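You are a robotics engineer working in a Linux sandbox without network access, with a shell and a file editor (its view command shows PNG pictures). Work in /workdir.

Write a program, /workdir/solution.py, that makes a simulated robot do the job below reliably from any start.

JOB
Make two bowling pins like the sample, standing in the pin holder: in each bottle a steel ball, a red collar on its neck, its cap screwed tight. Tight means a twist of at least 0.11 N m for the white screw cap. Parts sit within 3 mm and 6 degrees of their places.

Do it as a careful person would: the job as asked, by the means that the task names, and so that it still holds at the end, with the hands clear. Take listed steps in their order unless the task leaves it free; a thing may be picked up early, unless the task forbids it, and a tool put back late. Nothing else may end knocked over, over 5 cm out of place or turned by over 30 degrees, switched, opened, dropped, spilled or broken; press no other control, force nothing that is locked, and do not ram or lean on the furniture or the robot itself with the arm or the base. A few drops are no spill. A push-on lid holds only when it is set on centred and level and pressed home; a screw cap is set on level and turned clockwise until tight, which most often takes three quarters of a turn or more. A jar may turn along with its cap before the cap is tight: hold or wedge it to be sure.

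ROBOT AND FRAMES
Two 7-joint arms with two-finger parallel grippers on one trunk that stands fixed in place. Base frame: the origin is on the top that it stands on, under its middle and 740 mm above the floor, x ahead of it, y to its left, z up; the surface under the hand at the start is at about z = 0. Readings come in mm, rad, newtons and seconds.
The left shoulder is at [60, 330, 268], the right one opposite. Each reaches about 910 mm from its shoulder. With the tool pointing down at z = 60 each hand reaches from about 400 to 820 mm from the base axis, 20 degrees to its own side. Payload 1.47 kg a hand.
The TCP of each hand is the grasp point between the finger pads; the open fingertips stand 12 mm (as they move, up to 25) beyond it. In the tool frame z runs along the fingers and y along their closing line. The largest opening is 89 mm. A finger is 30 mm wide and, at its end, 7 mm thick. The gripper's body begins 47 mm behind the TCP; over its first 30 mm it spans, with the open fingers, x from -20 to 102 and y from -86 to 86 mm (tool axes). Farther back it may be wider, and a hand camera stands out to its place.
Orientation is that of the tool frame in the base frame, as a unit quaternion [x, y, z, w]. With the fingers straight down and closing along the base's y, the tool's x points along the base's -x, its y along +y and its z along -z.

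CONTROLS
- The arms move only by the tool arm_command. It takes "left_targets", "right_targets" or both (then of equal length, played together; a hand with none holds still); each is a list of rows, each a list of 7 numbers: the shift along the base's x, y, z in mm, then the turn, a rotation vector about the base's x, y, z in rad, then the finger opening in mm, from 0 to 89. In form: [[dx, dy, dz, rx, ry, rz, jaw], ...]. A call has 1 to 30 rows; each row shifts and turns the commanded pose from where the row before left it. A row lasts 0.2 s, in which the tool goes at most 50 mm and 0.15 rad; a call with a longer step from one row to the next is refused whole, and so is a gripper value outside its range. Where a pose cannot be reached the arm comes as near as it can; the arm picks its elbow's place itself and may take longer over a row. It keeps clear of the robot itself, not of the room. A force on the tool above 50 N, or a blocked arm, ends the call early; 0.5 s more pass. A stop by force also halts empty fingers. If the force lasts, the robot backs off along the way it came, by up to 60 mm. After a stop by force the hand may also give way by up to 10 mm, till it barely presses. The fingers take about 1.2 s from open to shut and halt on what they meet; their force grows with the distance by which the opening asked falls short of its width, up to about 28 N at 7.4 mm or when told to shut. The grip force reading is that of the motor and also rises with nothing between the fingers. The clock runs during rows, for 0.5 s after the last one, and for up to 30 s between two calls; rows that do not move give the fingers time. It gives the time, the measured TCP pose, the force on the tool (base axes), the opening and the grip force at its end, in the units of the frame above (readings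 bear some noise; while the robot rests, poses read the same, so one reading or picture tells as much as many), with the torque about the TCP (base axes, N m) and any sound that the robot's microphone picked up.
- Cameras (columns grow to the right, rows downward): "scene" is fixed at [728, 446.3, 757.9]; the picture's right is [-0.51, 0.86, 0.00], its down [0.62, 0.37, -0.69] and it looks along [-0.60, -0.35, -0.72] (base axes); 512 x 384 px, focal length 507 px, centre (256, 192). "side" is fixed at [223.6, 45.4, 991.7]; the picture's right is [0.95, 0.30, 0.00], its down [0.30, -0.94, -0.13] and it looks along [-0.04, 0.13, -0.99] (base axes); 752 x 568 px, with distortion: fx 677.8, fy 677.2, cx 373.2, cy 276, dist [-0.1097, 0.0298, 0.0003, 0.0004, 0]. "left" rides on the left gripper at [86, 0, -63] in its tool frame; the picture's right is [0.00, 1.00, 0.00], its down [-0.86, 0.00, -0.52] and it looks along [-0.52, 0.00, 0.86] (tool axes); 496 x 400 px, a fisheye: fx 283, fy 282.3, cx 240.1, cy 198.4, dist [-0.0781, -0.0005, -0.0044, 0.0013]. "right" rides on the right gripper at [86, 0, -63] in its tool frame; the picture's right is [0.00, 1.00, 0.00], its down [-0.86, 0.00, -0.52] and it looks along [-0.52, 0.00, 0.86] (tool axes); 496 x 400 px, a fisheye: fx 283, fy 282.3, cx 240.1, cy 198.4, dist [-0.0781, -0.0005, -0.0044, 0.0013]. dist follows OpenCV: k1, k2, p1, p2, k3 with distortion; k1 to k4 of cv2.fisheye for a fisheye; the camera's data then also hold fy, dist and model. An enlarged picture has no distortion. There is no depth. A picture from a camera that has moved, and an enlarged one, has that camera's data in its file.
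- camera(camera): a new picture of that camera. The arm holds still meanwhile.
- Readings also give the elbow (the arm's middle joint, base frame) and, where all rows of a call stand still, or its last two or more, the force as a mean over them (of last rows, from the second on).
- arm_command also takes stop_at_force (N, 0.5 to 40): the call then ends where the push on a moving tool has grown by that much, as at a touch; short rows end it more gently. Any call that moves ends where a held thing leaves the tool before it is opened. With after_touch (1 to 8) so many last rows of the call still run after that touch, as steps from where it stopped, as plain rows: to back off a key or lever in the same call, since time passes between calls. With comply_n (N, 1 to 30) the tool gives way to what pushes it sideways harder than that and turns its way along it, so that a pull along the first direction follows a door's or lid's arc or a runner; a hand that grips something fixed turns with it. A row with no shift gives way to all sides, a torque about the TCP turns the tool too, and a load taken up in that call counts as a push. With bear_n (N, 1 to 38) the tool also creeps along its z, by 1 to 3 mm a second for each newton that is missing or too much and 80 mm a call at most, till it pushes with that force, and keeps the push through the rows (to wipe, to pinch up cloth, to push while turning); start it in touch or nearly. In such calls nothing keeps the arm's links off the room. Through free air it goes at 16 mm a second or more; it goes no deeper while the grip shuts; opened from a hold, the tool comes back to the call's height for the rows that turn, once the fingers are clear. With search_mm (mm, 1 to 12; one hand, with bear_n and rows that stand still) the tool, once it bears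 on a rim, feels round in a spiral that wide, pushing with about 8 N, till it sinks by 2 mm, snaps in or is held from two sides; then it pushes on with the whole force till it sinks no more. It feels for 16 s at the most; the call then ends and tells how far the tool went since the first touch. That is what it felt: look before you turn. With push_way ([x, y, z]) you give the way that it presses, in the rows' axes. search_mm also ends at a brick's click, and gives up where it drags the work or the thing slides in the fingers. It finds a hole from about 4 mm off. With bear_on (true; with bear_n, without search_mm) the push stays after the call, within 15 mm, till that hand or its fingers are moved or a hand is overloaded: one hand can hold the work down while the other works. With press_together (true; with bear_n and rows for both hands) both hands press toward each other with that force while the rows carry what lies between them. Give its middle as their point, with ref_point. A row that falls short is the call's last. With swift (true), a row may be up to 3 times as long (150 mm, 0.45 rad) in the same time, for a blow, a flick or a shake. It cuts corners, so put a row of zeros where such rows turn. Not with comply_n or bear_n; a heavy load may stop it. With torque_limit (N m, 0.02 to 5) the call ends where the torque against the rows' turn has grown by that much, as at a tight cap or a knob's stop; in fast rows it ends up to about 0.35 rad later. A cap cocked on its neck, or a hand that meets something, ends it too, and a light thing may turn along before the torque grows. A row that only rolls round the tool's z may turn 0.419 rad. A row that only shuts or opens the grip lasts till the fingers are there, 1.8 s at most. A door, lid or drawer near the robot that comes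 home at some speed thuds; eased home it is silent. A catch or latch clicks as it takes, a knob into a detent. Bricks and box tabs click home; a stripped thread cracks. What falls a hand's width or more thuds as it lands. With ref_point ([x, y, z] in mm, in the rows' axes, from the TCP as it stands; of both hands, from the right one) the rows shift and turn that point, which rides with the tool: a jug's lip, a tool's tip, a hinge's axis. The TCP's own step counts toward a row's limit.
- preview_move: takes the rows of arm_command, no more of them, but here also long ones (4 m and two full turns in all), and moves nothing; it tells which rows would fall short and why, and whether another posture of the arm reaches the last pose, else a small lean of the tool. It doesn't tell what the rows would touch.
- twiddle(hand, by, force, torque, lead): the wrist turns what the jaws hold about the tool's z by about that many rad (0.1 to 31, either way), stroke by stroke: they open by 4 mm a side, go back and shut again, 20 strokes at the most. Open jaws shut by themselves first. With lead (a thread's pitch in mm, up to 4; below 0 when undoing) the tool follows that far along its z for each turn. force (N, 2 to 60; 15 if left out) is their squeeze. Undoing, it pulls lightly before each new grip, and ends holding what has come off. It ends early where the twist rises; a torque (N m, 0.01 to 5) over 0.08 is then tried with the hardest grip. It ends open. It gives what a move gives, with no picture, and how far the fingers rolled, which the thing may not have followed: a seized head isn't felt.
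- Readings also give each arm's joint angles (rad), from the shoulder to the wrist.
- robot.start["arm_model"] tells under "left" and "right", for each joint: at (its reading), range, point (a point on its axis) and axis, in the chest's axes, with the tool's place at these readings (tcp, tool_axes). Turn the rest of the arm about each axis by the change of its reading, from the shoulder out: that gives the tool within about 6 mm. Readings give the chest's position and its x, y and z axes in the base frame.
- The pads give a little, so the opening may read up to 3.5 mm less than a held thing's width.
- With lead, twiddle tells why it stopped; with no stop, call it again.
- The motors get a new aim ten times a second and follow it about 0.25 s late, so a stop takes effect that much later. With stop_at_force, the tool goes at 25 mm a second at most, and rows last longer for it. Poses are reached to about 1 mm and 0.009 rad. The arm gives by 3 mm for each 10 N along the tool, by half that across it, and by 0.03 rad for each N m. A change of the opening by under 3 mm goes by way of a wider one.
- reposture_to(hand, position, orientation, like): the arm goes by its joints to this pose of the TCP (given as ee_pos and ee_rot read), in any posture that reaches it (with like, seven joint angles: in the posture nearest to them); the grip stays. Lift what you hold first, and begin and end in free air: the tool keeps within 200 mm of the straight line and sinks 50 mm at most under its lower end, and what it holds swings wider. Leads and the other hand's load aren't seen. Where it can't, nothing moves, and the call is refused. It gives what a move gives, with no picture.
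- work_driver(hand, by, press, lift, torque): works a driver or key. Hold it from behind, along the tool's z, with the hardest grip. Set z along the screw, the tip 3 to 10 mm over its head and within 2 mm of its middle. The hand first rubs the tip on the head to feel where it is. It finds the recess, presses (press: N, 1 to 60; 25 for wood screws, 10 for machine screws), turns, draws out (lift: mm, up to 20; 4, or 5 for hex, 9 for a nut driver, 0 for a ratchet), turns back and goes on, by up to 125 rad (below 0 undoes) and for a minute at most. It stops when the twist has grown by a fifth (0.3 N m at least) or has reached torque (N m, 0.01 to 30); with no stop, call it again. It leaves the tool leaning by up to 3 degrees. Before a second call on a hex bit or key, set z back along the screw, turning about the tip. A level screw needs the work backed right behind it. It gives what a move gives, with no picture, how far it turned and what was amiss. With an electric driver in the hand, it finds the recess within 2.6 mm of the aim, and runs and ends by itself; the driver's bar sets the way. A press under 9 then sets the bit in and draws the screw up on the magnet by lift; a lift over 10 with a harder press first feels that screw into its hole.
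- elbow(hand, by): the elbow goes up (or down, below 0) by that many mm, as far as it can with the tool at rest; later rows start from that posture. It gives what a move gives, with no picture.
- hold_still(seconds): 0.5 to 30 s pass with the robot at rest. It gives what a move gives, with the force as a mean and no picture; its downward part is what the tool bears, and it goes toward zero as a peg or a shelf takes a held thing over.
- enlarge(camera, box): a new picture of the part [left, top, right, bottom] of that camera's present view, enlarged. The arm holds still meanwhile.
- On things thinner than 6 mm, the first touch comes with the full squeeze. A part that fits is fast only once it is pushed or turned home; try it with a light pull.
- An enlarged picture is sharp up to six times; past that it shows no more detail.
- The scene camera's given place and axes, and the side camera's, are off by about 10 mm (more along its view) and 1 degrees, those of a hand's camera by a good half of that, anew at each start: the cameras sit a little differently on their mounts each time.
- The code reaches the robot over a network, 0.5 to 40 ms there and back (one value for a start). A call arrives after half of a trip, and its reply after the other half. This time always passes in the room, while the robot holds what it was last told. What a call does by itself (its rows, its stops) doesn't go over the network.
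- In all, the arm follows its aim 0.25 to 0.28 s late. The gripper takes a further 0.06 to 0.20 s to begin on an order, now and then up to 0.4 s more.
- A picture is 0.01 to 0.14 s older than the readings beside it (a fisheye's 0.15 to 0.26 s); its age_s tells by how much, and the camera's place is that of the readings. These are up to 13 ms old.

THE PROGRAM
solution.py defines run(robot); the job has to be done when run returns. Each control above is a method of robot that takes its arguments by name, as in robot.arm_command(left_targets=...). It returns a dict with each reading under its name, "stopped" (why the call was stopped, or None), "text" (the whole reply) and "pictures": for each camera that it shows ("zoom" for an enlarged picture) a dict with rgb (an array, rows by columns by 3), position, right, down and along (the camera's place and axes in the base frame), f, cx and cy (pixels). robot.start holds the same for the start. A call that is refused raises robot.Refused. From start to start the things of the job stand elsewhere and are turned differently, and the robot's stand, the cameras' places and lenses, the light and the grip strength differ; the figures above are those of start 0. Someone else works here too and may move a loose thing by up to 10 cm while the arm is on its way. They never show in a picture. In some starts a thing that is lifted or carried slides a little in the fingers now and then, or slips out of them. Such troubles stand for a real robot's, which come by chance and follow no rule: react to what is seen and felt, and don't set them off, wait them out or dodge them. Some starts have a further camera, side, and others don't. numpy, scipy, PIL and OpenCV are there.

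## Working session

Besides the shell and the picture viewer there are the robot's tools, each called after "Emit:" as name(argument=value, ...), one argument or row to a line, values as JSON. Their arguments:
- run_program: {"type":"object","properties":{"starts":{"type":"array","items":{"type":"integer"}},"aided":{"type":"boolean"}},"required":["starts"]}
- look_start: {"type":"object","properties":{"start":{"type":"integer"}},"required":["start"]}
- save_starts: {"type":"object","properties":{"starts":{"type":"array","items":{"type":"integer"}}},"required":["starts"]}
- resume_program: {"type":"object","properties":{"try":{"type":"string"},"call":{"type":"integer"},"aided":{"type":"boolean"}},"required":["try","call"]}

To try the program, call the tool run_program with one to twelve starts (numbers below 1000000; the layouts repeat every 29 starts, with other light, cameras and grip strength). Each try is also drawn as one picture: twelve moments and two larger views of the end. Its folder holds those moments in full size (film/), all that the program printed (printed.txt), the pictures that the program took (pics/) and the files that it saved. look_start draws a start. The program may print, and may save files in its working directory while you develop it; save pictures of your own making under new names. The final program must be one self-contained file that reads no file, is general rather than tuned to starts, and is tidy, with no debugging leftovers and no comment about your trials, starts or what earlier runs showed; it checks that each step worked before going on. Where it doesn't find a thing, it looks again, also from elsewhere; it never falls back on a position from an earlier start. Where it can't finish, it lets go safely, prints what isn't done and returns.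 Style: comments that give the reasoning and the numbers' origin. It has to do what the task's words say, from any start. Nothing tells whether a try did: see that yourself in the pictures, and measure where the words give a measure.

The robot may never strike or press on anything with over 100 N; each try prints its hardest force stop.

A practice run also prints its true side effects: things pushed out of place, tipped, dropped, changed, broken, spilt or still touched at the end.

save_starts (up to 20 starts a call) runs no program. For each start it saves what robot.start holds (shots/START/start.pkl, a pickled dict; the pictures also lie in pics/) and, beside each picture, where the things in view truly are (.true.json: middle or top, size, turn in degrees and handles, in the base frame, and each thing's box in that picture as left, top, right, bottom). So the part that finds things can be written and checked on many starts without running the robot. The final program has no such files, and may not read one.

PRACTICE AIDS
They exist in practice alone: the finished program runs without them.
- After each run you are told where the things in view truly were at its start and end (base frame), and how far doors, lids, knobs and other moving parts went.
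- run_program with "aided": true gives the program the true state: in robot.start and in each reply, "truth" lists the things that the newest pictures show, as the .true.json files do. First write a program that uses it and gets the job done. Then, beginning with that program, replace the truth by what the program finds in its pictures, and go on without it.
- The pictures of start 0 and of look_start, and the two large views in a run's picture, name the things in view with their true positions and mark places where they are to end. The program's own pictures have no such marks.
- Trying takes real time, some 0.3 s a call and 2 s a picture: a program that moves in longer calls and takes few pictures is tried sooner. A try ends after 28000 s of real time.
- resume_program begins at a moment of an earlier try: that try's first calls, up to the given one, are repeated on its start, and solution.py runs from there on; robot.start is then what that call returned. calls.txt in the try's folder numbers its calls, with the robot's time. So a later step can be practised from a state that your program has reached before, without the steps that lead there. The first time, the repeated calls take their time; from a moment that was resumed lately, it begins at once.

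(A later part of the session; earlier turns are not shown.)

```bash
cd /workdir && wc -l src/*.py && cat src/g_job.py
```

```text
    53 src/a_head.py
   307 src/b_arm.py
   261 src/c_camera.py
   400 src/d_find.py
   185 src/e_rig.py
   282 src/f_plan.py
   461 src/g_job.py
  1949 total
# ---------------------------------------------------------------- the job

# Where each hand looks from: the TCP's place, its yaw and its lean (degrees). Together they show
# all the table within reach from several sides, also round the robot's foot and the post.
SURVEY = {
    'right': [((230, -20, 290), 0, 0), ((290, 40, 300), 80, -15), ((330, 120, 280), 180, 10),
              ((250, 150, 290), -90, -15), ((430, 20, 290), 180, -15)],
    'left': [((320, 250, 290), 0, -15), ((310, 380, 290), 60, 0), ((340, 470, 280), 180, 10),
             ((260, 520, 290), -90, -15), ((430, 270, 290), 180, -15)]}
LOOK_GAP = 32.0  # a held part is aimed from this far above its place, so that the camera sees both
# N m. The task asks for 0.11; the mean of three readings scatters by 0.01, and weak pads slip at about 0.2.
TIGHT = 0.15
ASKEW = 6.5  # a part that has missed its place is 11 mm too high or more; heights show up to 3 mm off
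NEARBY = np.vstack([np.zeros(3), circle(5, 0, count=6), circle(10, 0, count=10)])  # a fit finds its way from 3 mm off
SLANTS = np.vstack([np.zeros(3), circle(0.35, 0, count=6)[:, [1, 0, 2]] * [0.6, 1, 0]])  # and from 0.15 rad off
ATTEMPTS = 14


class Job:
    def __init__(self, robot):
        self.table = Table()
        self.rig = Rig(robot, self.table)
        self.failed = []  # the tool poses of grips that did not get their part up
        self.way_back = None  # a plan for putting the held part back where it was taken

    def survey(self, vary):
        """Look the table over with both hand cameras. A later round varies the views' places and turns."""
        rig, views = self.rig, []
        self.table.known = False
        for side, stations in SURVEY.items():
            hand = side if side in rig.seeing else OTHER[side]
            rig.park(OTHER[hand])
            space = rig.space(hand, rig.width(hand))
            poses = [(place + vary * np.array([25.0, 40, 0]), tool_down(*np.radians([yaw + 25 * vary, lean])))
                     for place, yaw, lean in stations]
            goals = [q[0] for _, q in filter(None, (best_posture(space, [pose]) for pose in poses))]
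            while goals:
                rig.travel(hand, goals.pop(int(np.argmin([abs(q - rig.joints(hand)).max() for q in goals]))))
                views.append(rig.look(hand))
        self.table.update(views)

    def look_closely(self, hand, part):
        """Measure a loose part again from close by. A ball mirrors the table along its rim, so
        less of its outline shows, and it takes an enlarged picture to place it."""
        if self.table.measure([self.rig.look(hand)], part, (6, 4, 3, 2)) < (0.25 if part.kind == 'ball' else 0.45):
            raise Setback(f'the {part.kind} is no longer where it was seen')
        if part.kind == 'ball':
            view = self.rig.look(hand, part.solids()[0])
            part.pos = (best_fit(view, [Part('ball', part.pos)], freedom([3, 3, 0], [0, 0, 0])) or part).pos

    def take(self, plan):
        """Go to a loose part and lift it. Gives False where the robot will not make that grip."""
        rig, part, hand, grip = self.rig, plan.part, plan.hand, plan.grip
        self.failed.append(grip.on(part))
        rig.park(OTHER[hand])
        rig.grip(hand, grip.opening)
        rig.travel(hand, plan.posture)
        if hand in rig.seeing:
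            self.look_closely(hand, part)
        pos, axes = grip.on(part)
        if not rig.reaches(hand, pos - axes[:, 2]):
            return False
        rig.move(hand, pos - (50 if part.kind != 'bottle' else 70) * axes[:, 2], axes)
        if not rig.feel(hand, pos - axes[:, 2], axes, TOUCH):
            raise Setback(f'the fingers met something on their way to the {part.kind}')
        rig.align(hand, pos, 0.9, 1.3)
        held = grip.holding(part.kind)
        held.pos += (pos - rig.pose(hand)[0]) @ axes * [1, 0, 1]
        self.clasp(hand, part.kind)
        rig.held[hand], self.way_back = held, (0.0, [plan.posture], part.pos)
        self.table.loose.remove(part)
        rig.feel(hand, pos + LIFT * UP, None, 15)
        self.failed.pop()
        rig.move(hand, pos - APPROACH * axes[:, 2])
        return True

    def clasp(self, hand, kind):
        """Shut the fingers on a part; its width tells that they have it. The pads give by up to 3.5 mm."""
        self.rig.grip(hand, 0)
        if not -4.5 < self.rig.width(hand) - 2 * RADIUS[kind] < 2:
            raise Setback(f'the {hand} hand did not get hold of the {kind}')

    def let_go(self, hand):
        """Open and draw back. A ball that lands in the light bottle can flip it out of its hole, so the
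        fingers hold it down by its rim, just wide enough for the ball. Opening further there would drag it."""
        rig, width = self.rig, self.rig.width(hand)
        kind, rig.held[hand] = rig.held[hand].kind, None
        if kind == 'ball':
            rig.open_bearing(hand, width + 3.6)
            rig.move(hand, rig.pose(hand)[0] + 6 * UP, step=2)
        rig.grip(hand, width + RELEASE)
        pos, axes = rig.pose(hand)
        rig.move(hand, pos - 35 * axes[:, 2] + 4 * UP, step=12)
        rig.move(hand, withdrawn(pos, axes))

    def plan_aside(self, hand, held, without=()):
        """The cost and posture for standing a held part on a free spot, and that seat."""
        for spot in self.table.free_spots():
            seat = spot + HALF_HEIGHT[held.kind] * UP
            plan = plan_setting(self.rig, hand, held, seat + 2 * UP, 60, without)
            if plan:
                return *plan, seat
        return None

    def set_aside(self, hand, planned):
        """Put the held part down on a free spot, or else as it was planned."""
        rig, held = self.rig, self.rig.held[hand]
        _, goals, seat = self.plan_aside(hand, held) or planned
        rig.park(OTHER[hand])
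        rig.travel(hand, *goals)
        pos = rig.pose(hand)[0] + seat - rig.load(hand).pos
        rig.feel(hand, pos + 6 * UP, None, TOUCH)
        rig.press(hand, pos[2] - 15)
        self.table.loose.append(Part(held.kind, np.r_[rig.load(hand).pos[:2], seat[2]]))
        self.let_go(hand)

    def draw_out(self, part):
        """Slide a flat part out of a corner with the shut fingers; tells whether they could get at it."""
        rig, plan = self.rig, part.kind in HOOKED and plan_drawing(self.rig, part)
        if plan:
            hand, posture, (pos, axes), shift = plan
            rig.park(OTHER[hand])
            rig.grip(hand, 0)
            rig.travel(hand, posture)
            rig.feel(hand, pos + 4 * UP, axes, TOUCH)
            rig.press(hand, pos[2] - 3)
            rig.rows(hand, [np.r_[shift, 0, 0, 0] / 20] * 20, bear_n=BEARING, push_way=[0, 0, -1])
            rig.move(hand, withdrawn(*rig.pose(hand)), step=12)
            part.pos += 0.9 * shift  # it lags a little behind the fingers
        return bool(plan)

    def first_plan(self, parts, onward):
        """The first of the parts that a hand can take and set down again, and how. In a tight
        corner only a finer search finds a grip."""
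        for step, part in itertools.product((18, 6), parts):
            plan = plan_taking(self.rig, part, step, lambda hand, held: onward(hand, held, [part]), self.failed)
            if plan:
                return plan
        return None

    def fetch(self, kind, pin):
        """Take up a part of that kind, with a hand that can bring it to the pin. Where no grip
        allows that, the part or one of its neighbours is first moved to a free spot, or else it is drawn out."""
        table, unmoved = self.table, list(self.table.loose)
        for _ in range(8):
            parts = [part for part in table.loose if part.kind == kind]
            parts.sort(key=lambda part: -pin.side * table.side(part))
            if not parts:
                raise Setback(f'no {kind} was found')
            plan = self.first_plan(parts, lambda hand, held, without: self.plan_fitting(hand, held, pin, without))
            if plan:
                if self.take(plan):
                    return plan
                continue
            gaps = {other: min(flat_gap(other.pos, part.pos) for part in parts) for other in unmoved}
            neighbours = sorted((other for other in unmoved if gaps[other] < 110), key=gaps.get)
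            plan = self.first_plan(neighbours, self.plan_aside)
            if plan is None and not any(self.draw_out(part) for part in parts):
                break
            if plan and self.take(plan):
                unmoved.remove(plan.part)
                self.set_aside(plan.hand, plan.onward)
        raise Setback(f'no hand can get at the {kind}')

    def plan_fitting(self, hand, held, pin, without=()):
        if hand not in self.rig.seeing:
            return None
        hover = MEETS[held.kind] + LOOK_GAP - HOME[held.kind]
        return plan_setting(self.rig, hand, held, pin.part(held.kind).pos, hover, [pin, *without], aimed=True)

    def locate(self, view, pin, covers=()):
        """Measure where a pin, or its empty hole, stands; parts that may hide it are given. Gives the
        height at which it shows: the cameras' places are only known to about 2 mm along their view."""
        table = self.table
        old = table.holder if pin.done == 0 else pin.part('bottle')
        behind = [part for other in table.pins for part in other.parts() if other is not pin or part.kind != 'bottle']
        behind += [*covers] + [table.holder] * (pin.done > 0)
        new = best_fit(view, [type(old)(old.kind, old.pos + shift, old.axes, behind) for shift in NEARBY],
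                       freedom([4, 4, 3], [0, 0, 0.02]))
        if new is None:
            raise Setback(f'the {old.kind} is no longer where it was seen')
        if pin.done == 0:
            table.slabs[1] = Slab(new.kind, new.pos * [1, 1, 0], new.axes)
        pin.place = table.hole(pin) if pin.done == 0 else new.pos * [1, 1, 0]
        return new.pos[2]

    def aim(self, hand, pin):
        """Measure the held part and its place in one picture, so that the camera's errors cancel.
        The pads mostly centre a part between them to a degree or so; along them it may have slid or tipped."""
        rig = self.rig
        part, (pos, axes) = rig.load(hand), rig.pose(hand)
        level = MEETS[part.kind] - HALF_HEIGHT[part.kind]
        round_place = [circle(26, z, pin.place) for z in (level, max(level - 35, 24))]
        view = rig.look(hand, np.vstack(part.solids() + round_place))
        slants = np.zeros((1, 3)) if part.kind == 'ball' else SLANTS
        guesses = [Part(part.kind, part.pos + axes @ slide, turn @ part.axes)
                   for turn in Rotation.from_rotvec(slants @ axes.T).as_matrix() for slide in NEARBY[:, [0, 2, 1]]]
        seen = best_fit(view, guesses, freedom([3, 0.5, 3], [0, 0, 0] if part.kind == 'ball' else [0.02, 0.1, 0], axes))
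        if seen:
            rig.held[hand] = Part(part.kind, (seen.pos - pos) @ axes, axes.T @ seen.axes)
        self.locate(view, pin, [rig.load(hand)])

    def hook(self, hand, pin, axes):
        """A collar or cap fits its neck to under a millimetre, finer than the arm moves. So it is
        tipped, its low edge dipped beside the neck and drawn against it, and only then set level.
        The bottle gives by that millimetre or two, and so centres itself in the bore."""
        rig, held, aslant = self.rig, self.rig.held[hand], tipped(axes)
        low = unit(aslant @ held.axis * [1, 1, 0])
        edge = held.pos + BORE * low @ axes - HALF_HEIGHT[held.kind] * held.axis
        rim = pin.place + (HOME['bottle'] + HALF_HEIGHT['bottle']) * UP + NECK_RADIUS * low
        rig.move(hand, rim + 3.5 * low + 7 * UP - aslant @ edge, aslant, step=15)
        rig.align(hand, rim + 3.5 * low + 3 * UP - aslant @ edge, 0.7)
        way = (3.5, 3, aslant), (-1.2, 3, aslant), (-1.2, 3.5, axes), (BORE - NECK_RADIUS, 6, axes)
        for out, depth, turned in way:
            rig.feel(hand, rim + out * low - depth * UP - turned @ edge, turned, TOUCH)

    def lower(self, hand, pin):
        """Bring the held part to its place; the height at which it bears tells whether it got there."""
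        rig = self.rig
        held, axes = rig.held[hand], rig.pose(hand)[1]
        axes = upright(held, np.arctan2(-axes[0, 1], axes[1, 1]))
        meets, home = (pin.place + setting_origin(held, axes) + height[held.kind] * UP for height in (MEETS, HOME))
        if held.kind in HOOKED:
            self.hook(hand, pin, axes)
        else:
            rig.move(hand, meets + 20 * UP, axes, step=15)
            rig.feel(hand, meets + 8 * UP, axes, TOUCH)
            rig.align(hand, meets + 5 * UP, 0.7)
        rig.press(hand, home[2] + 0.7)
        return rig.pose(hand)[0][2] < home[2] + 3

    def fit_in(self, hand, pin, planned):
        """Aim the held part at its place, lower it and let go. Where it sticks, it is lifted and aimed anew."""
        rig = self.rig
        plan = self.plan_fitting(hand, rig.held[hand], pin) or planned
        rig.travel(hand, *np.roll(plan[1], -pin.setbacks, axis=0))  # after a setback, from another side
        above = rig.pose(hand)
        for _ in range(5):
            self.aim(hand, pin)
            if self.lower(hand, pin):
                return self.let_go(hand)
            rig.feel(hand, np.r_[rig.pose(hand)[0][:2], above[0][2]], None, 15)
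            rig.move(hand, *above)
        raise Setback(f'the {rig.held[hand].kind} would not go into its place')

    def inspect(self, view, pin, kind):
        """Find what was put on a pin; gives that part as it sits, or None."""
        behind = {'bottle': [self.table.holder], 'collar': pin.parts(), 'cap': []}[kind]
        heights = [HOME[kind]] + [TIGHT_CAP_HEIGHT] * (kind == 'cap') + [*np.linspace(HOME[kind], MEETS[kind], 4)[1:]]
        part = best_fit(view, [Part(kind, pin.place + height * UP, behind=behind) for height in heights],
                        freedom([1, 1, 4], [0.05, 0.05, 0]))
        # The edges of a bare neck can pass for a collar's, and a collar's for a cap's; the colour tells.
        red = part and view.sample(view.shade('red'), part.world(circle(15.5, 5))).mean() > 0.3
        return part if red == (kind == 'collar') else None

    def holds_ball(self, pin):
        """Look straight down the bottle's neck. The floor is evenly dull, its light varying by
        a third; a ball shines more than twice as brightly as the shadow round it."""
        hand, posture = plan_looking(self.rig, pin.place, -0.4, 265)
        self.rig.park(OTHER[hand])
        self.rig.travel(hand, posture)
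        view = self.rig.look(hand, circle(14, 124, pin.place))
        self.locate(view, pin)
        inside = np.vstack([circle(radius, 124, pin.place) for radius in np.arange(1, 7.6, 0.25)])
        dark, bright = np.percentile(view.sample(view.shade('light'), inside), [4, 85])
        return bright > 1.7 * dark

    def is_home(self, pin, kind, hand=None):
        """Check a step by sight. A part that sits askew counts as a loose one, to be taken up again."""
        if kind == 'ball':
            return self.holds_ball(pin)
        if hand is None:
            hand, posture = plan_looking(self.rig, pin.place, 0, 265)
            self.rig.park(OTHER[hand])
            self.rig.travel(hand, posture)
        part = self.inspect(self.rig.look(hand, pin.outline(20 if kind == 'bottle' else 85)), pin, kind)
        if part and part.pos[2] < HOME[kind] + ASKEW:
            return flat_gap(part.pos, pin.place) < 5
        self.table.loose += [part] if part else []
        return False

    def twist(self, hand, pin):
        """The torque with which a hand turns a cap clockwise: the mean of what both wrists
        feel about the pin's axis."""
        rig = self.rig
        felt = {h: rig.last[h + '_ft_torque'][2] + np.cross(rig.pose(h)[0] - pin.place, rig.force(h))[2] / 1000
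                for h in HANDS}
        return (felt[hand] - felt[OTHER[hand]]) / 2

    def turn(self, hand, pin, angle, step, **options):
        """Turn the tool clockwise about the pin's axis; gives the angle that it really turned by."""
        rig = self.rig
        (pos, axes), count = rig.pose(hand), int(np.ceil(angle / step))
        rig.rows(hand, [[0, 0, 0, 0, 0, -angle / count]] * count + [np.zeros(6)],
                 ref_point=[*map(float, (pin.place - pos)[:2]), 0.0], **options)
        return -Rotation.from_matrix(rig.pose(hand)[1] @ axes.T).as_rotvec()[2]

    def screw(self, plan, pin):
        """Turn the cap clockwise, stroke by stroke, till it is tight."""
        rig, hand, (last, first), turned = self.rig, plan.hand, plan.yaws, 0.0
        while turned < 14:  # the thread takes a turn and a half, and draws the cap down 3.3 mm a turn
            pos, axes = cap_grip(pin.place + max(TIGHT_CAP_HEIGHT, HOME['cap'] - turned / 2) * UP, first)
            rig.grip(hand, CAP_OPENING)
            rig.move(hand, pos, axes)
            rig.align(hand, pos, 0.9)
            self.clasp(hand, 'cap')
            left, twists = first - last, []
            while left > 0.3:
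                made = self.turn(hand, pin, left - 0.2, 0.14, torque_limit=0.1, bear_n=BEARING, push_way=[0, 0, -1])
                # A stop by torque lets the wrists spring back. So the cap is then turned on in
                # small plain steps, after which the twist stands and can be read.
                seated = bool(rig.last['stopped'])
                while seated and made < left:
                    made += max(0.03, self.turn(hand, pin, 0.045, 0.03))
                    twists.append(self.twist(hand, pin))
                    if sum(twists[-3:]) > 3 * TIGHT:
                        return
                    seated = twists[-1] > 0.05
                left, turned = left - max(made, 0.2), turned + max(made, 0.2)
        raise Setback('the cap did not get tight')

    def visit_cap(self, plan, pin):
        """Come down on a held pin's cap, screw it tight and go up again."""
        rig, hand, yaw = self.rig, plan.hand, np.mean(plan.yaws)
        rig.grip(hand, CAP_OPENING)
        rig.travel(hand, plan.above)
        if hand in rig.seeing:
            cap = self.inspect(rig.look(hand, pin.outline(85)), pin, 'cap')
            if cap is None:
                raise Setback('the cap is no longer on the bottle')
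            pin.place = cap.pos * [1, 1, 0]
        if not rig.feel(hand, *cap_grip(pin.part('cap').pos, yaw), TOUCH):
            raise Setback('the fingers met something on their way to the cap')
        self.screw(plan, pin)
        rig.grip(hand, CAP_OPENING)
        rig.move(hand, *cap_grip(pin.part('cap').pos, yaw))
        rig.move(hand, *cap_grip(pin.part('cap').pos, yaw, OVER_CAP), step=15)

    def hold(self, plan, pin):
        """Take a pin's bottle from the side."""
        rig, hand, (pos, axes), planned = self.rig, OTHER[plan.hand], plan.hold, pin.place
        rig.park(plan.hand)
        rig.grip(hand, HOLD_OPENING)
        rig.travel(hand, plan.beside)
        self.locate(rig.look(hand, pin.outline(60)), pin)
        pos = pos + pin.place - planned
        rig.move(hand, pos - 50 * axes[:, 2], axes)
        if not rig.feel(hand, pos, axes, TOUCH):
            raise Setback('the fingers met something on their way to the bottle')
        rig.align(hand, pos, 0.5)
        self.clasp(hand, 'bottle')

    def put_back(self, hand, pos):
        """Lower a pin to where it was taken from. One that stays up has slid in the fingers. Its cap
        hides it from this hand's camera, so the hole is then searched for by touch."""
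        rig = self.rig
        rig.feel(hand, pos + 20 * UP, None, TOUCH)
        rig.align(hand, pos + 17 * UP, 0.7)
        rig.press(hand, pos[2] + 0.7)
        if rig.pose(hand)[0][2] > pos[2] + 3:
            rig.rows(hand, np.zeros((8, 6)), bear_n=TOUCH, push_way=[0, 0, -1], search_mm=10)

    def tighten(self, pin):
        """One hand holds the bottle from the side while the other screws its cap down."""
        rig, plan = self.rig, plan_screwing(self.rig, pin)
        if plan is None:
            raise Setback('the hands cannot both get at the pin')
        self.hold(plan, pin)
        hand = OTHER[plan.hand]
        (pos, axes), place = rig.pose(hand), pin.place
        for shift in plan.carry:
            rig.feel(hand, pos + shift, axes, 15)
        pin.place = place + (rig.pose(hand)[0] - pos) * [1, 1, 0]
        try:
            self.visit_cap(plan, pin)
        finally:  # tight or not, a pin that was lifted out goes back into its hole
            self.retreat(plan.hand)
            if plan.carry:
                for shift in plan.carry[-2::-1]:
                    rig.feel(hand, pos + shift, axes, 15)
                pin.place = place
                self.put_back(hand, pos)
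        if 1.5 < flat_gap(pin.place, pin.first_place) < 10:  # the work makes the loose holder creep; draw it back
            pos = rig.pose(hand)[0] + pin.first_place - pin.place
            rig.feel(hand, pos, None, TOUCH)
        rig.grip(hand, HOLD_OPENING)
        rig.move(hand, pos - 50 * axes[:, 2], step=15)
        rig.move(hand, withdrawn(pos, axes))
        # A cocked cap gets tight too, but stays up. Its height is taken against the bottle's, from the side.
        view = rig.look(hand, pin.outline(60))
        error, cap = self.locate(view, pin) - HOME['bottle'], self.inspect(view, pin, 'cap')
        if cap is None or error > ASKEW or cap.pos[2] - error > (TIGHT_CAP_HEIGHT + HOME['cap']) / 2:
            raise Setback('the pin is not right down in its hole, or its cap not right down on it')

    def advance(self, pin):
        """Do a pin's next step."""
        if pin.done == len(STEPS):
            self.tighten(pin)
        else:
            kind = STEPS[pin.done]
            # A part that is missing, as after a slip, may have ended in its place all the same.
            if not (self.table.lacks(kind) and self.is_home(pin, kind)):
                plan = self.fetch(kind, pin)
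                self.fit_in(plan.hand, pin, plan.onward)
                if not self.is_home(pin, kind, plan.hand):
                    raise Setback(f'the {kind} does not sit in its place')
        pin.done, pin.setbacks = pin.done + 1, 0

    def retreat(self, hand):
        """Get a hand away from the table. What it carries is first put down on a free spot."""
        rig = self.rig
        pos, axes = rig.pose(hand)
        if rig.held[hand]:
            if pos[2] < 170:
                rig.feel(hand, pos + 50 * UP, None, 15)
            self.set_aside(hand, self.way_back)
        elif pos[2] < 170:
            if rig.jaw[hand] == 0:
                rig.grip(hand, min(OPEN, rig.width(hand) + RELEASE))
            rig.feel(hand, pos - 60 * axes[:, 2], None, 15)
        rig.park(hand)

    def clear_away(self):
        for hand in sorted(HANDS, key=lambda hand: -self.rig.pose(hand)[0][2]):
            self.retreat(hand)

    def unfinished(self):
        return [pin for pin in self.table.pins if pin.done <= len(STEPS)]

    def work(self, attempt):
        """Survey the table and do all that is left, both pins step by step."""
        if attempt:
            self.clear_away()
        self.survey((attempt + 1) % 3 - 1)
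        while pins := [pin for pin in self.unfinished() if pin.setbacks < 4]:
            pin = min(pins, key=lambda pin: pin.done)
            try:
                self.advance(pin)
            except Setback:
                pin.setbacks += 1
                raise


def persist(robot, action, times):
    """Call action(attempt) till it goes through."""
    for attempt in range(times):
        try:
            return action(attempt)
        except (Setback, robot.Refused) as setback:
            print('Setback:', setback)


def run(robot):
    job = Job(robot)
    persist(robot, job.work, ATTEMPTS)
    persist(robot, lambda attempt: job.clear_away(), 4)
    for pin in job.unfinished():
        left = [f'put the {kind} in' for kind in STEPS[pin.done:]] + ['tighten the cap']
        print('Not done for one pin:', ', '.join(left))
    if not job.unfinished():
        print('Both pins are made.')
```

```bash
cd /workdir && sed -n 195,237p runs/084_start145014/log.txt | grep -v "fit locate" | cut -c1-190; echo ...; sed -n 255,287p runs/084_start145014/log.txt | cut -c1-190; ls runs/084_start145014 runs/084_start145014/views | head -40
```

```text
 112  117 #75       rep l 0  [350.4, 407.6, 229.9] F [-0.3, 0.3, 0.5] Tz -0.02 0.01 w 36.2 q7 -2.566  
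 113  119 #76       rep l 0  [132.2, 491.3, 103.3] F [-0.8, 0.0, 0.0] Tz -0.01 -0.03 w 36.2 q7 -2.515  
 114  119 #77    fit measure<look_closely v17 ball 0.42/26 [158.5 451.4   8. ] moved [ 0.5 -4.4  0. ] tilt 0.0 ('true', [159.0, 452.0, 8.0], 0)
 115  119 #78    fit look_closely<take v18 ball 1.00/62 [158.2 452.7   8. ] moved [-0.3  1.3  0. ] tilt 0.0 ('true', [159.0, 452.0, 8.0], 0)
 116  121 #80       arm l 3  [142.4, 474.1, 74.5] F [-0.8, 0.0, -0.2] Tz 0.01 -0.02 w 36.2 q7 -2.536  
 116  124 #81       arm l 13 {'stop_at_force': 6.0} [157.0, 454.0, 30.2] F [-0.6, 0.0, 1.0] Tz 0.0 0.03 w 36.2 q7 -2.602  
 117  125 #82       arm l 1  [157.0, 453.9, 30.7] F [0.05, -0.04, 0.08] Tz -0.01 -0.02 w 15.8 q7 -2.601  
 118  126 #83       arm l 4 {'stop_at_force': 15} [156.8, 453.9, 44.6] F [0.0, 0.0, 0.5] Tz -0.02 0.02 w 15.8 q7 -2.546  
 119  128 #84       arm l 4  [132.8, 487.5, 102.9] F [-0.2, 0.4, -0.6] Tz -0.01 0.0 w 15.8 q7 -2.515  
 119  128 #84 fit_in left pin-1:1 
 120  130 #85       rep l 0  [289.2, 227.0, 186.1] F [-0.5, 0.9, -0.8] Tz 0.0 -0.03 w 15.8 q7 -2.567  
 121  130 #86    fit aim<fit_in v19 ball 0.77/53 [286.7 227.2 165.5] moved [-1.   1.1  1.6] tilt 0.1 ('true', [287.0, 225.0, 163.0], 0)
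 121  130 #86    fit aim<fit_in v19 ball 0.49/43 [285.9 220.5 167.7] moved [ 1.9 -3.4  1.3] tilt 0.1 ('true', [287.0, 225.0, 163.0], 0)
 121  130 #86    fit aim<fit_in v19 ball 0.35/43 [286.4 221.1 165.3] moved [ 2.4 -2.9  3.9] tilt 0.1 ('true', [287.0, 225.0, 163.0], 0)
 121  130 #86    fit aim<fit_in v19 ball 0.77/53 [286.7 227.2 165.4] moved [-1.   1.1  6.5] tilt 0.1 ('true', [287.0, 225.0, 163.0], 0)
 121  130 #86    fit aim<fit_in v19 ball 0.77/53 [286.7 227.2 165.5] moved [-4.8 -1.1  4.1] tilt 0.1 ('true', [287.0, 225.0, 163.0], 0)
 121  130 #86    fit aim<fit_in v19 ball 0.31/36 [290.1 228.4 177.6] moved [-1.3  0.1 11.2] tilt 0.1 ('true', [287.0, 225.0, 163.0], 0)
 121  130 #86    fit aim<fit_in v19 ball 0.77/53 [286.7 227.2 165.6] moved [-1.   1.1 -3.3] tilt 0.1 ('true', [287.0, 225.0, 163.0], 0)
 121  130 #86    fit aim<fit_in v19 ball 0.26/46 [280.2 221.2 167.4] moved [ 0.  -0.5 -1.5] tilt 0.1 ('true', [287.0, 225.0, 163.0], 0)
 121  130 #86    fit aim<fit_in v19 ball 0.35/43 [281.  221.9 161.4] moved [ 1.9  0.8 -1.4] tilt 0.1 ('true', [287.0, 225.0, 163.0], 0)
 121  130 #86    fit aim<fit_in v19 ball 0.30/46 [280.6 221.2 166. ] moved [-0.7 -1.2  8.8] tilt 0.1 ('true', [287.0, 225.0, 163.0], 0)
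 121  130 #86    fit aim<fit_in v19 ball 0.32/44 [287.5 222.2 159.3] moved [ 1.6 -2.8  5.2] tilt 0.1 ('true', [287.0, 225.0, 163.0], 0)
 121  130 #86    fit aim<fit_in v19 ball 0.77/53 [286.7 227.2 165.4] moved [-4.5 -0.9 10.6] tilt 0.1 ('true', [287.0, 225.0, 163.0], 0)
 121  130 #86    fit aim<fit_in v19 ball 0.29/34 [296.9 231.2 163.4] moved [1.7 0.8 4.5] tilt 0.1 ('true', [287.0, 225.0, 163.0], 0)
 121  130 #86    fit aim<fit_in v19 ball 0.32/31 [295.2 231.7 174.3] moved [-1.1  0.6  9.3] tilt 0.1 ('true', [287.0, 225.0, 163.0], 0)
 121  130 #86    fit aim<fit_in v19 ball 0.45/29 [293.8 231.2 178.4] moved [-0.4  1.4  7.8] tilt 0.1 ('true', [287.0, 225.0, 163.0], 0)
 121  130 #86    fit aim<fit_in v19 ball 0.44/59 [282.1 222.8 198.8] moved [-7.4 -4.4 25.1] tilt 0.1 ('true', [287.0, 225.0, 163.0], 0)
 121  130 #86    fit aim<fit_in v19 ball 0.77/53 [286.6 227.1 165.7] moved [ 2.5  3.1 -7.3] tilt 0.1 ('true', [287.0, 225.0, 163.0], 0)
 122  132 #87       arm l 3  [273.0, 220.0, 174.5] F [0.0, 0.1, 0.7] Tz -0.04 0.01 w 15.8 q7 -2.555  
 122  133 #88       arm l 4 {'stop_at_force': 6.0} [272.5, 219.5, 161.8] F [-0.2, -0.5, 0.5] Tz -0.01 -0.02 w 15.8 q7 -2.557  
 123  134 #89       arm l 2  [272.8, 219.6, 160.6] F [-0.7, -0.6, -0.8] Tz -0.01 0.0 w 15.8 q7 -2.559  
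 124  136 #90       arm l 8 {'bear_n': 4.0} [274.4, 219.1, 152.7] F [0.01, 0.0, 1.92] Tz 0.01 -0.01 w 15.8 q7 -2.574  
 126  140 #91       arm l 13 {'bear_n': 6.0} [274.7, 218.7, 152.4] F [0.22, -0.29, 5.61] Tz 0.01 0.01 w 19.5 q7 -2.573  
 127  141 #92       arm l 5  [272.3, 219.1, 156.6] F [-0.5, 0.1, 0.4] Tz 0.0 0.03 w 19.5 q7 -2.567  ['heard: thud']
 128  142 #93       arm l 1  [272.3, 219.1, 156.6] F [0.04, 0.15, -0.02] Tz -0.02 0.0 w 29.7 q7 -2.567  
 128  144 #94       arm l 5  [288.3, 227.6, 190.0] F [0.0, 0.2, -0.9] Tz 0.01 0.02 w 29.7 q7 -2.559  
 129  145 #95       arm l 3  [298.7, 233.9, 234.2] F [-0.2, 1.4, 0.2] Tz -0.04 -0.01 w 29.7 q7 -2.536  
 129  145 #95 is_home pin-1:1 ball left
 129  146 #96       rep l 0  [317.6, 247.0, 173.9] F [-0.5, 0.9, 0.5] Tz 0.03 0.0 w 29.7 q7 -2.571  
...
 134  151 #98       rep l 0  [423.2, 636.9, 286.1] F [0.0, -0.3, -0.4] Tz 0.01 -0.01 w 29.7 q7 -2.552  
 134  151 #98 survey 1
 135  154 #99       rep r 0  [315.6, 79.2, 300.5] F [0.0, -0.2, -0.2] Tz 0.03 -0.01 w 51.7 q7 2.442  
 137  158 #101       rep r 0  [355.4, 159.9, 280.1] F [0.1, -0.2, -0.4] Tz 0.02 -0.02 w 51.7 q7 0.555  
 139  160 #103       rep r 0  [454.9, 60.1, 290.0] F [0.3, -0.6, 0.0] Tz 0.0 -0.04 w 51.7 q7 0.429  
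 141  162 #105       rep r 0  [274.5, 190.3, 290.8] F [0.0, 0.5, -0.3] Tz -0.02 0.06 w 51.7 q7 -0.976  
 144  165 #107       rep r 0  [255.4, 19.5, 290.6] F [-0.8, -0.4, 0.2] Tz -0.01 0.01 w 51.7 q7 -2.524  
 146  168 #109       rep r 0  [417.0, -384.7, 330.5] F [0.3, -0.5, -0.2] Tz 0.01 0.01 w 51.7 q7 -2.525  
 147  170 #110       rep l 0  [420.5, 448.2, 290.0] F [-0.5, 0.1, -1.1] Tz -0.02 -0.02 w 29.7 q7 -2.122  
 147  172 #111       rep l 0  [334.9, 420.2, 290.5] F [0.5, -0.2, -0.4] Tz -0.02 0.0 w 29.7 q7 -2.196  
 150  174 #113       rep l 0  [344.7, 289.7, 289.9] F [0.6, 0.4, -0.2] Tz -0.02 -0.04 w 29.7 q7 -2.564  
 152  178 #115       rep l 0  [364.8, 510.8, 280.2] F [0.0, 0.1, 0.5] Tz 0.0 0.0 w 29.7 q7 -0.089  
 154  180 #117       rep l 0  [455.4, 309.3, 289.6] F [-0.1, 0.1, 0.4] Tz -0.01 -0.01 w 29.7 q7 0.628  
 156  182 #119       rep l 0  [284.5, 560.3, 290.8] F [0.9, 0.3, -0.5] Tz -0.04 0.0 w 29.7 q7 1.393  
 161  182 #120  found [('bot', [240.0, 205.0, 52.0], 65), ('cap', [399.0, 249.0, 16.0], 0), ('cap', [400.0, 187.0, 16.0], 0), ('col', [275.0, 536.0, 5.0], 0), ('col', [449.0, 359.0, 5.0], 0)
 161  182 #120 advance pin-1:0
 162  182 #120 take right lean -45 open 60 cost 0.9 bottle [240. 205.  52.]
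 163  189 #121       rep l 0  [423.3, 636.4, 286.5] F [-0.5, 0.4, -0.2] Tz -0.01 0.02 w 29.7 q7 1.405  
 164  190 #122       arm r 1  [417.2, -383.9, 330.2] F [-0.19, -0.35, 0.32] Tz 0.02 -0.01 w 59.7 q7 -2.524  
 165  193 #123       rep r 0  [204.2, 190.9, 145.3] F [0.2, -0.2, 0.4] Tz 0.01 -0.02 w 59.7 q7 -1.815  
 166  193 #124    fit measure<look_closely v31 bottle 1.00/178 [240.7 204.2  51.7] moved [ 0.7 -0.3  0. ] tilt 64.8 ('true', [240.0, 205.0, 51.0], 65)
 167  194 #126       arm r 2  [209.8, 191.8, 131.5] F [-0.5, 0.3, -0.3] Tz -0.02 -0.01 w 59.7 q7 -1.808  
 168  198 #127       arm r 17 {'stop_at_force': 6.0} [231.8, 199.9, 66.1] F [-0.5, 0.2, 0.1] Tz -0.01 -0.01 w 59.7 q7 -1.751  
 169  200 #128       arm r 1  [231.6, 200.0, 66.2] F [0.09, 0.06, 0.24] Tz 0.02 -0.01 w 40.0 q7 -1.751  
 170  201 #129       arm r 4 {'stop_at_force': 15} [232.6, 200.2, 79.4] F [0.0, 0.1, 0.6] Tz -0.01 0.03 w 40.0 q7 -1.773  
 171  202 #130       arm r 4  [204.1, 189.9, 146.1] F [1.2, 0.5, -0.3] Tz -0.02 0.0 w 40.0 q7 -1.812  
 171  202 #130 fit_in right pin-1:0 
 172  203 #131       rep r 0  [204.2, 189.7, 215.9] F [1.2, -1.1, -0.1] Tz 0.01 0.01 w 40.0 q7 -1.904  
 173  205 #132       rep r 0  [278.8, 216.5, 127.0] F [0.8, 0.0, -1.4] Tz -0.01 -0.01 w 40.0 q7 -2.274  
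 175  205 #133    fit aim<fit_in v32 bottle 0.90/183 [271.  215.5 113.8] moved [ 1.1 -1.   1.8] tilt 1.1 ('true', [269.0, 216.0, 113.0], 2)
 175  205 #133    fit locate<aim v32 holder 0.93/14 [272.2 259.9   1.5] moved [2.1 0.  1.5] tilt 0.0 ('true', [270.0, 260.0, 15.0], 0)
 175  205 #133    fit locate<aim v32 holder 0.93/14 [272.2 259.8   1.5] moved [-2.9 -0.   1.5] tilt 0.0 ('true', [270.0, 260.0, 15.0], 0)
 175  205 #133    fit locate<aim v32 holder 0.93/14 [272.2 264.2   1.5] moved [-0.4 -0.   1.5] tilt 0.0 ('true', [270.0, 260.0, 15.0], 0)
runs/084_start145014:
calls.txt
film
film.png
fits.pkl
log.txt
pics
printed.txt
readings.pkl
solution.py
views

runs/084_start145014/views:
001.pkl
002.pkl
003.pkl
004.pkl
005.pkl
006.pkl
007.pkl
008.pkl
009.pkl
010.pkl
011.pkl
012.pkl
013.pkl
014.pkl
015.pkl
016.pkl
017.pkl
018.pkl
019.pkl
020.pkl
021.pkl
022.pkl
023.pkl
024.pkl
025.pkl
026.pkl
027.pkl
```

```bash
cd /workdir && cat src/a_head.py src/e_rig.py; cat vz.py
```

```text
"""Make two bowling pins: bottle into the holder, ball in, collar on, cap screwed tight.

The hand cameras survey the table and are calibrated from those same pictures. Each part
is measured again from close by just before it is taken, and once more in the fingers.
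The holder does not grip a bottle, so one hand holds it while the other tightens the cap.
Lengths are in mm, angles in rad, and all places are in the base frame.
"""
import heapq
import itertools
import time
from dataclasses import dataclass

import cv2
import numpy as np
from scipy import ndimage
from scipy.linalg import block_diag
from scipy.spatial.distance import cdist
from scipy.spatial.transform import Rotation

HANDS = ('left', 'right')
OTHER = {'left': 'right', 'right': 'left'}
UP = np.array([0.0, 0.0, 1.0])


class Setback(Exception):
    """A step did not work; the job looks at the table again and tries anew."""


def unit(v):
    return v / (np.linalg.norm(v, axis=-1, keepdims=True) + 1e-12)


def flat_gap(a, b):
    """Horizontal distance between two places."""
    return float(np.hypot(a[0] - b[0], a[1] - b[1]))


def rot_z(a):
    c, s, o = np.cos(a), np.sin(a), np.zeros(np.shape(a))
    return np.stack([c, -s, o, s, c, o, o, o, o + 1], -1).reshape(np.shape(a) + (3, 3))


def rot_y(a):
    c, s, o = np.cos(a), np.sin(a), np.zeros(np.shape(a))
    return np.stack([c, o, s, o, o + 1, o, -s, o, c], -1).reshape(np.shape(a) + (3, 3))


def tool_down(yaw, lean=0.0):
    """Tool axes with a level closing line. The camera faces along yaw; a positive lean
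    swings the fingers from straight down toward that direction."""
    return rot_z(yaw) @ rot_y(np.pi - lean)


# ---------------------------------------------------------------- the robot

OPEN = 89.0
TOUCH, BEARING = 6.0, 4.0  # N: well above the force readings' noise of 0.5 N, and moves nothing much
# The first six joints of an idle arm: out of the other's way and clear of the walls. The left
# foot stands right by the work, so that shoulder's bulge is turned away from it.
PARKED = {'left': [-2.7, 0.05, 2.0, 1.9, 0, 1.25], 'right': [-0.15, -0.4, 0, 2.14, 0, 1.4]}


class Rig:
    """The two arms and their cameras."""

    def __init__(self, robot, table):
        self.robot, self.table, self.last = robot, table, robot.start
        self.jaw = {hand: min(OPEN, self.width(hand)) for hand in HANDS}
        self.held = dict.fromkeys(HANDS)  # the part in each hand, with its pose in the tool frame
        self.lens = {hand: Lens() for hand in HANDS}
        self.refused = {hand: [] for hand in HANDS}  # legs that the robot would not make
        # A hand whose camera shows nothing but glare only passes parts over and turns the caps.
        self.seeing = [hand for hand in HANDS if np.median(robot.start['pictures'][hand]['rgb']) < 240]

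    def call(self, name, **arguments):
        reply = getattr(self.robot, name)(**arguments)
        if 'left_ee_pos' in reply:
            self.last = reply
        for hand, part in self.held.items():
            if part and self.width(hand) < 2 * RADIUS[part.kind] - 7:
                self.held[hand] = None
                raise Setback(f'the {part.kind} slipped out of the {hand} hand')
        return reply

    def pose(self, hand):
        return np.array(self.last[hand + '_ee_pos']), Rotation.from_quat(self.last[hand + '_ee_rot']).as_matrix()

    def load(self, hand):
        """The held part, in the base frame."""
        (pos, axes), held = self.pose(hand), self.held[hand]
        return Part(held.kind, pos + axes @ held.pos, axes @ held.axes)

    def joints(self, hand):
        return np.array(self.last[hand + '_joint angles'])

    def width(self, hand):
        return self.last[hand + '_gripper_width']

    def force(self, hand):
        """The force on the tool; after rows that stood still it comes as a mean."""
        return np.array(self.last.get(hand + '_mean force', self.last[hand + '_force']))

    def spheres(self, hand, q=None, opening=None, pad=22):
        """The whole arm with its gripper, as it stands or in a given posture. The links
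        are padded by the margin at which the robot itself halts the other arm; round the
        column, KEEP_OUT sees to that."""
        centres, radii = arm_spheres(hand, self.joints(hand) if q is None else q)
        pos, axes = self.pose(hand) if q is None else tool_pose(hand, q)
        tool = gripper_spheres(self.width(hand) if opening is None else opening)
        column = (LINK_OF == 0) & (centres[0, :, 2] < 200)
        return np.vstack([np.c_[centres[0], radii + np.where(column, pad / 3, pad)],
                          np.c_[tool[:, :3] @ axes.T + pos, tool[:, 3]]])

    def space(self, hand, opening, held=None, without=(), other=None):
        """The room round an arm; unless its spheres are given, the other arm is parked."""
        tool = gripper_spheres(opening)
        if held:
            tool = np.vstack([tool, np.c_[held.world(SPHERES[held.kind][:, :3]), SPHERES[held.kind][:, 3]]])
        if other is None:
            other = self.spheres(OTHER[hand], self.parked(OTHER[hand]))
        return Space(hand, tool, self.table.blocks(without), np.vstack([other, self.table.domes]), self.table.walls())

    def hop(self, hand, goal, halvings=1):
        """One checked leg. The robot refuses wide swings, so those are tried in halves."""
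        start, (pos, axes) = self.joints(hand), tool_pose(hand, goal)
        try:
            reply = self.call('reposture_to', hand=hand, position=pos.tolist(), like=goal.tolist(),
                              orientation=Rotation.from_matrix(axes).as_quat().tolist())
        except self.robot.Refused:
            self.refused[hand].append((start, goal))
            return halvings and self.hop(hand, (start + goal) / 2, halvings - 1) and self.hop(hand, goal, halvings - 1)
        if reply['stopped']:
            raise Setback(f'the {hand} arm was stopped on its way: {reply["stopped"]}')
        return True

    def travel(self, hand, *goals):
        """Go by the joints, along a checked route, to the first of the postures that there is a way to."""
        for goal in goals:
            for _ in range(4):
                space = self.space(hand, self.width(hand), self.held[hand], other=self.spheres(OTHER[hand]))
                route = plan_route(space, self.joints(hand), goal, self.refused[hand])
                if route is None:
                    break
                if all(self.hop(hand, q) for q in route):
                    return
        raise Setback(f'no free way for the {hand} arm')

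    def parked(self, hand):
        """An arm's idle posture. The robot only comes near to the one asked for; from then on the real one counts."""
        goal = np.r_[PARKED[hand], np.clip(self.joints(hand)[6], -2.6, 2.6)]
        return goal if abs(goal - self.joints(hand)).max() > 0.22 else self.joints(hand)

    def park(self, hand):
        if (self.parked(hand) != self.joints(hand)).any():
            self.travel(hand, self.parked(hand))

    def rows(self, hand, steps, **options):
        """Play steps (shift and turn) with the opening as it was last asked."""
        rows = [[*map(float, step), float(self.jaw[hand])] for step in steps]
        return self.call('arm_command', **{hand + '_targets': rows}, **options)

    def grip(self, hand, opening):
        self.jaw[hand] = opening
        self.rows(hand, np.zeros((1, 6)))

    def open_bearing(self, hand, opening):
        """Open the fingers while they press down. The push takes a second to build up."""
        rows = [[0.0] * 6 + [float(jaw)] for jaw in [self.jaw[hand]] * 5 + [opening] * 8]
        self.jaw[hand] = opening
        self.call('arm_command', **{hand + '_targets': rows}, bear_n=TOUCH, push_way=[0, 0, -1])

    def line(self, hand, pos, axes, step):
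        start, start_axes = self.pose(hand)
        turn = np.zeros(3) if axes is None else Rotation.from_matrix(axes @ start_axes.T).as_rotvec()
        count = int(min(28, max(np.linalg.norm(pos - start) / step, np.linalg.norm(turn) / 0.12) + 1))
        return [np.r_[pos - start, turn] / count] * count + [np.zeros(6)]

    def move(self, hand, pos, axes=None, step=30.0):
        """A straight move through free air. A wide turn may end some millimetres off, and is then made good."""
        for _ in range(2):
            stopped = self.rows(hand, self.line(hand, pos, axes, step))['stopped']
            if stopped:
                raise Setback(f'the {hand} hand was stopped: {stopped}')
            if np.linalg.norm(self.pose(hand)[0] - pos) < 6:
                return
        raise Setback(f'the {hand} hand cannot reach that far')

    def reaches(self, hand, pos):
        """Whether the robot itself would let the tool go straight to that place."""
        rows = [[*map(float, step), float(self.jaw[hand])] for step in self.line(hand, pos, None, 6)]
        return f'{hand} hand would fall short' not in self.call('preview_move', **{hand + '_targets': rows})

    def feel(self, hand, pos, axes, force):
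        """A slow straight move that ends at a touch; tells whether it got there."""
        stopped = self.rows(hand, self.line(hand, pos, axes, 4.5), stop_at_force=force)['stopped']
        return np.linalg.norm(self.pose(hand)[0] - pos) < (4 if stopped else 7)

    def align(self, hand, pos, within, in_height=2.0):
        """Moves end up to two millimetres off. The readings are exact, but the joints
        go in steps of nearly a millimetre, so there is no gain in trying for long, nor against a touch."""
        for _ in range(5):
            error = pos - self.pose(hand)[0]
            if np.linalg.norm(error / [within, within, in_height]) < 1 or np.linalg.norm(self.force(hand)) > BEARING:
                return
            self.rows(hand, [np.r_[0.7 * error, 0, 0, 0], np.zeros(6)])

    def press(self, hand, down_to):
        """Creep straight down till the tool is at that height or bears on something. A part that
        sticks on a chamfer is pushed toward its place, so the hand follows a sideways force."""
        for _ in range(8):
            before = self.pose(hand)[0][2]
            self.rows(hand, np.zeros((8, 6)), bear_n=BEARING, push_way=[0, 0, -1])
            height, aside = self.pose(hand)[0][2], self.force(hand) * [1, 1, 0]
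            if height > down_to + 2 and np.linalg.norm(aside) > 1:
                self.rows(hand, [np.r_[1.2 * unit(aside), 0, 0, 0], np.zeros(6)])
            elif not down_to < height < before - 1:
                return

    def view(self, hand, picture):
        robot = np.vstack([POST] + [self.spheres(h, pad=0) for h in HANDS])
        return View(picture, self.lens[hand], robot, self.pose(hand)[1])

    def look(self, hand, at=None):
        """A picture from a hand at rest; with `at`, enlarged to just hold those points."""
        time.sleep(0.3)  # a picture is up to 0.26 s old
        if at is None:
            return self.view(hand, self.call('camera', camera=hand)['pictures'][hand])
        (pos, axes), wide = self.pose(hand), self.robot.start['pictures'][hand]
        start_axes = Rotation.from_quat(self.robot.start[hand + '_ee_rot']).as_matrix()
        pixels = View(wide, self.lens[hand], None, start_axes).project(
            (at - pos) @ axes @ start_axes.T + self.robot.start[hand + '_ee_pos'])
        size = np.array(np.shape(wide['rgb'])[1::-1])
        half = min(np.ptp(pixels, axis=0).max() / 2 + 14, size.min() / 2)
        middle = np.clip((pixels.min(0) + pixels.max(0)) / 2, half, size - half)
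        box = [int(v) for v in np.r_[middle - half, middle + half]]
        return self.view(hand, self.call('enlarge', camera=hand, box=box)['pictures']['zoom'])


from ds import *; import mont
def getview(run,n):
    d=pickle.load(open(f'/workdir/runs/{run}/views/{n:03d}.pkl','rb')); L=Lens(); L.fix,L.wood=d['fix'],d['wood']
    v=View(d['pic'],L,d['robot'],d['tool'][1]); v.d=d; return v
def thing(d):
    t=(Slab if d['kind'] in SLABS else Part)(d['kind'],d['pos'],d['axes']); t.behind=[thing(b) for b in d['behind']]; return t
def fits(run): return pickle.load(open(f'/workdir/runs/{run}/fits.pkl','rb'))
def draw(v,things,img=None):
    img=np.ascontiguousarray(v.rgb[...,::-1]).copy() if img is None else img
    for t in things:
        for o in t.outlines(v):
            for s in (s for c in t.behind for s in c.solids()): o=o.only((overlap(v,o.points,s)<-1.5)|(o.points[:,2]>s[:,2].max()+1))
            if not len(o.points): continue
            hid=v.hidden(o.points)
            for p,h in zip(v.project(o.points),hid): cv2.circle(img,tuple(int(round(x)) for x in p),1,(255,0,0) if h else (0,255,0),-1)
    return img
if __name__=='__main__':
    ims=[]
    for a in sys.argv[2:]:
        run,ns=a.split(':')
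        for n in map(int,ns.split(',')):
            v=getview(run,n); F=[f for f in fits(run) if f['n']==n]
            if len({f['after']['kind'] for f in F})<len(F): F=[max(F,key=lambda f:f['result'][0])]
            ims.append(draw(v,[thing(f['after']) for f in F]))
    print([i.shape for i in ims]); mont.mont(ims,'/workdir/v/m.png',int(sys.argv[1]))
```

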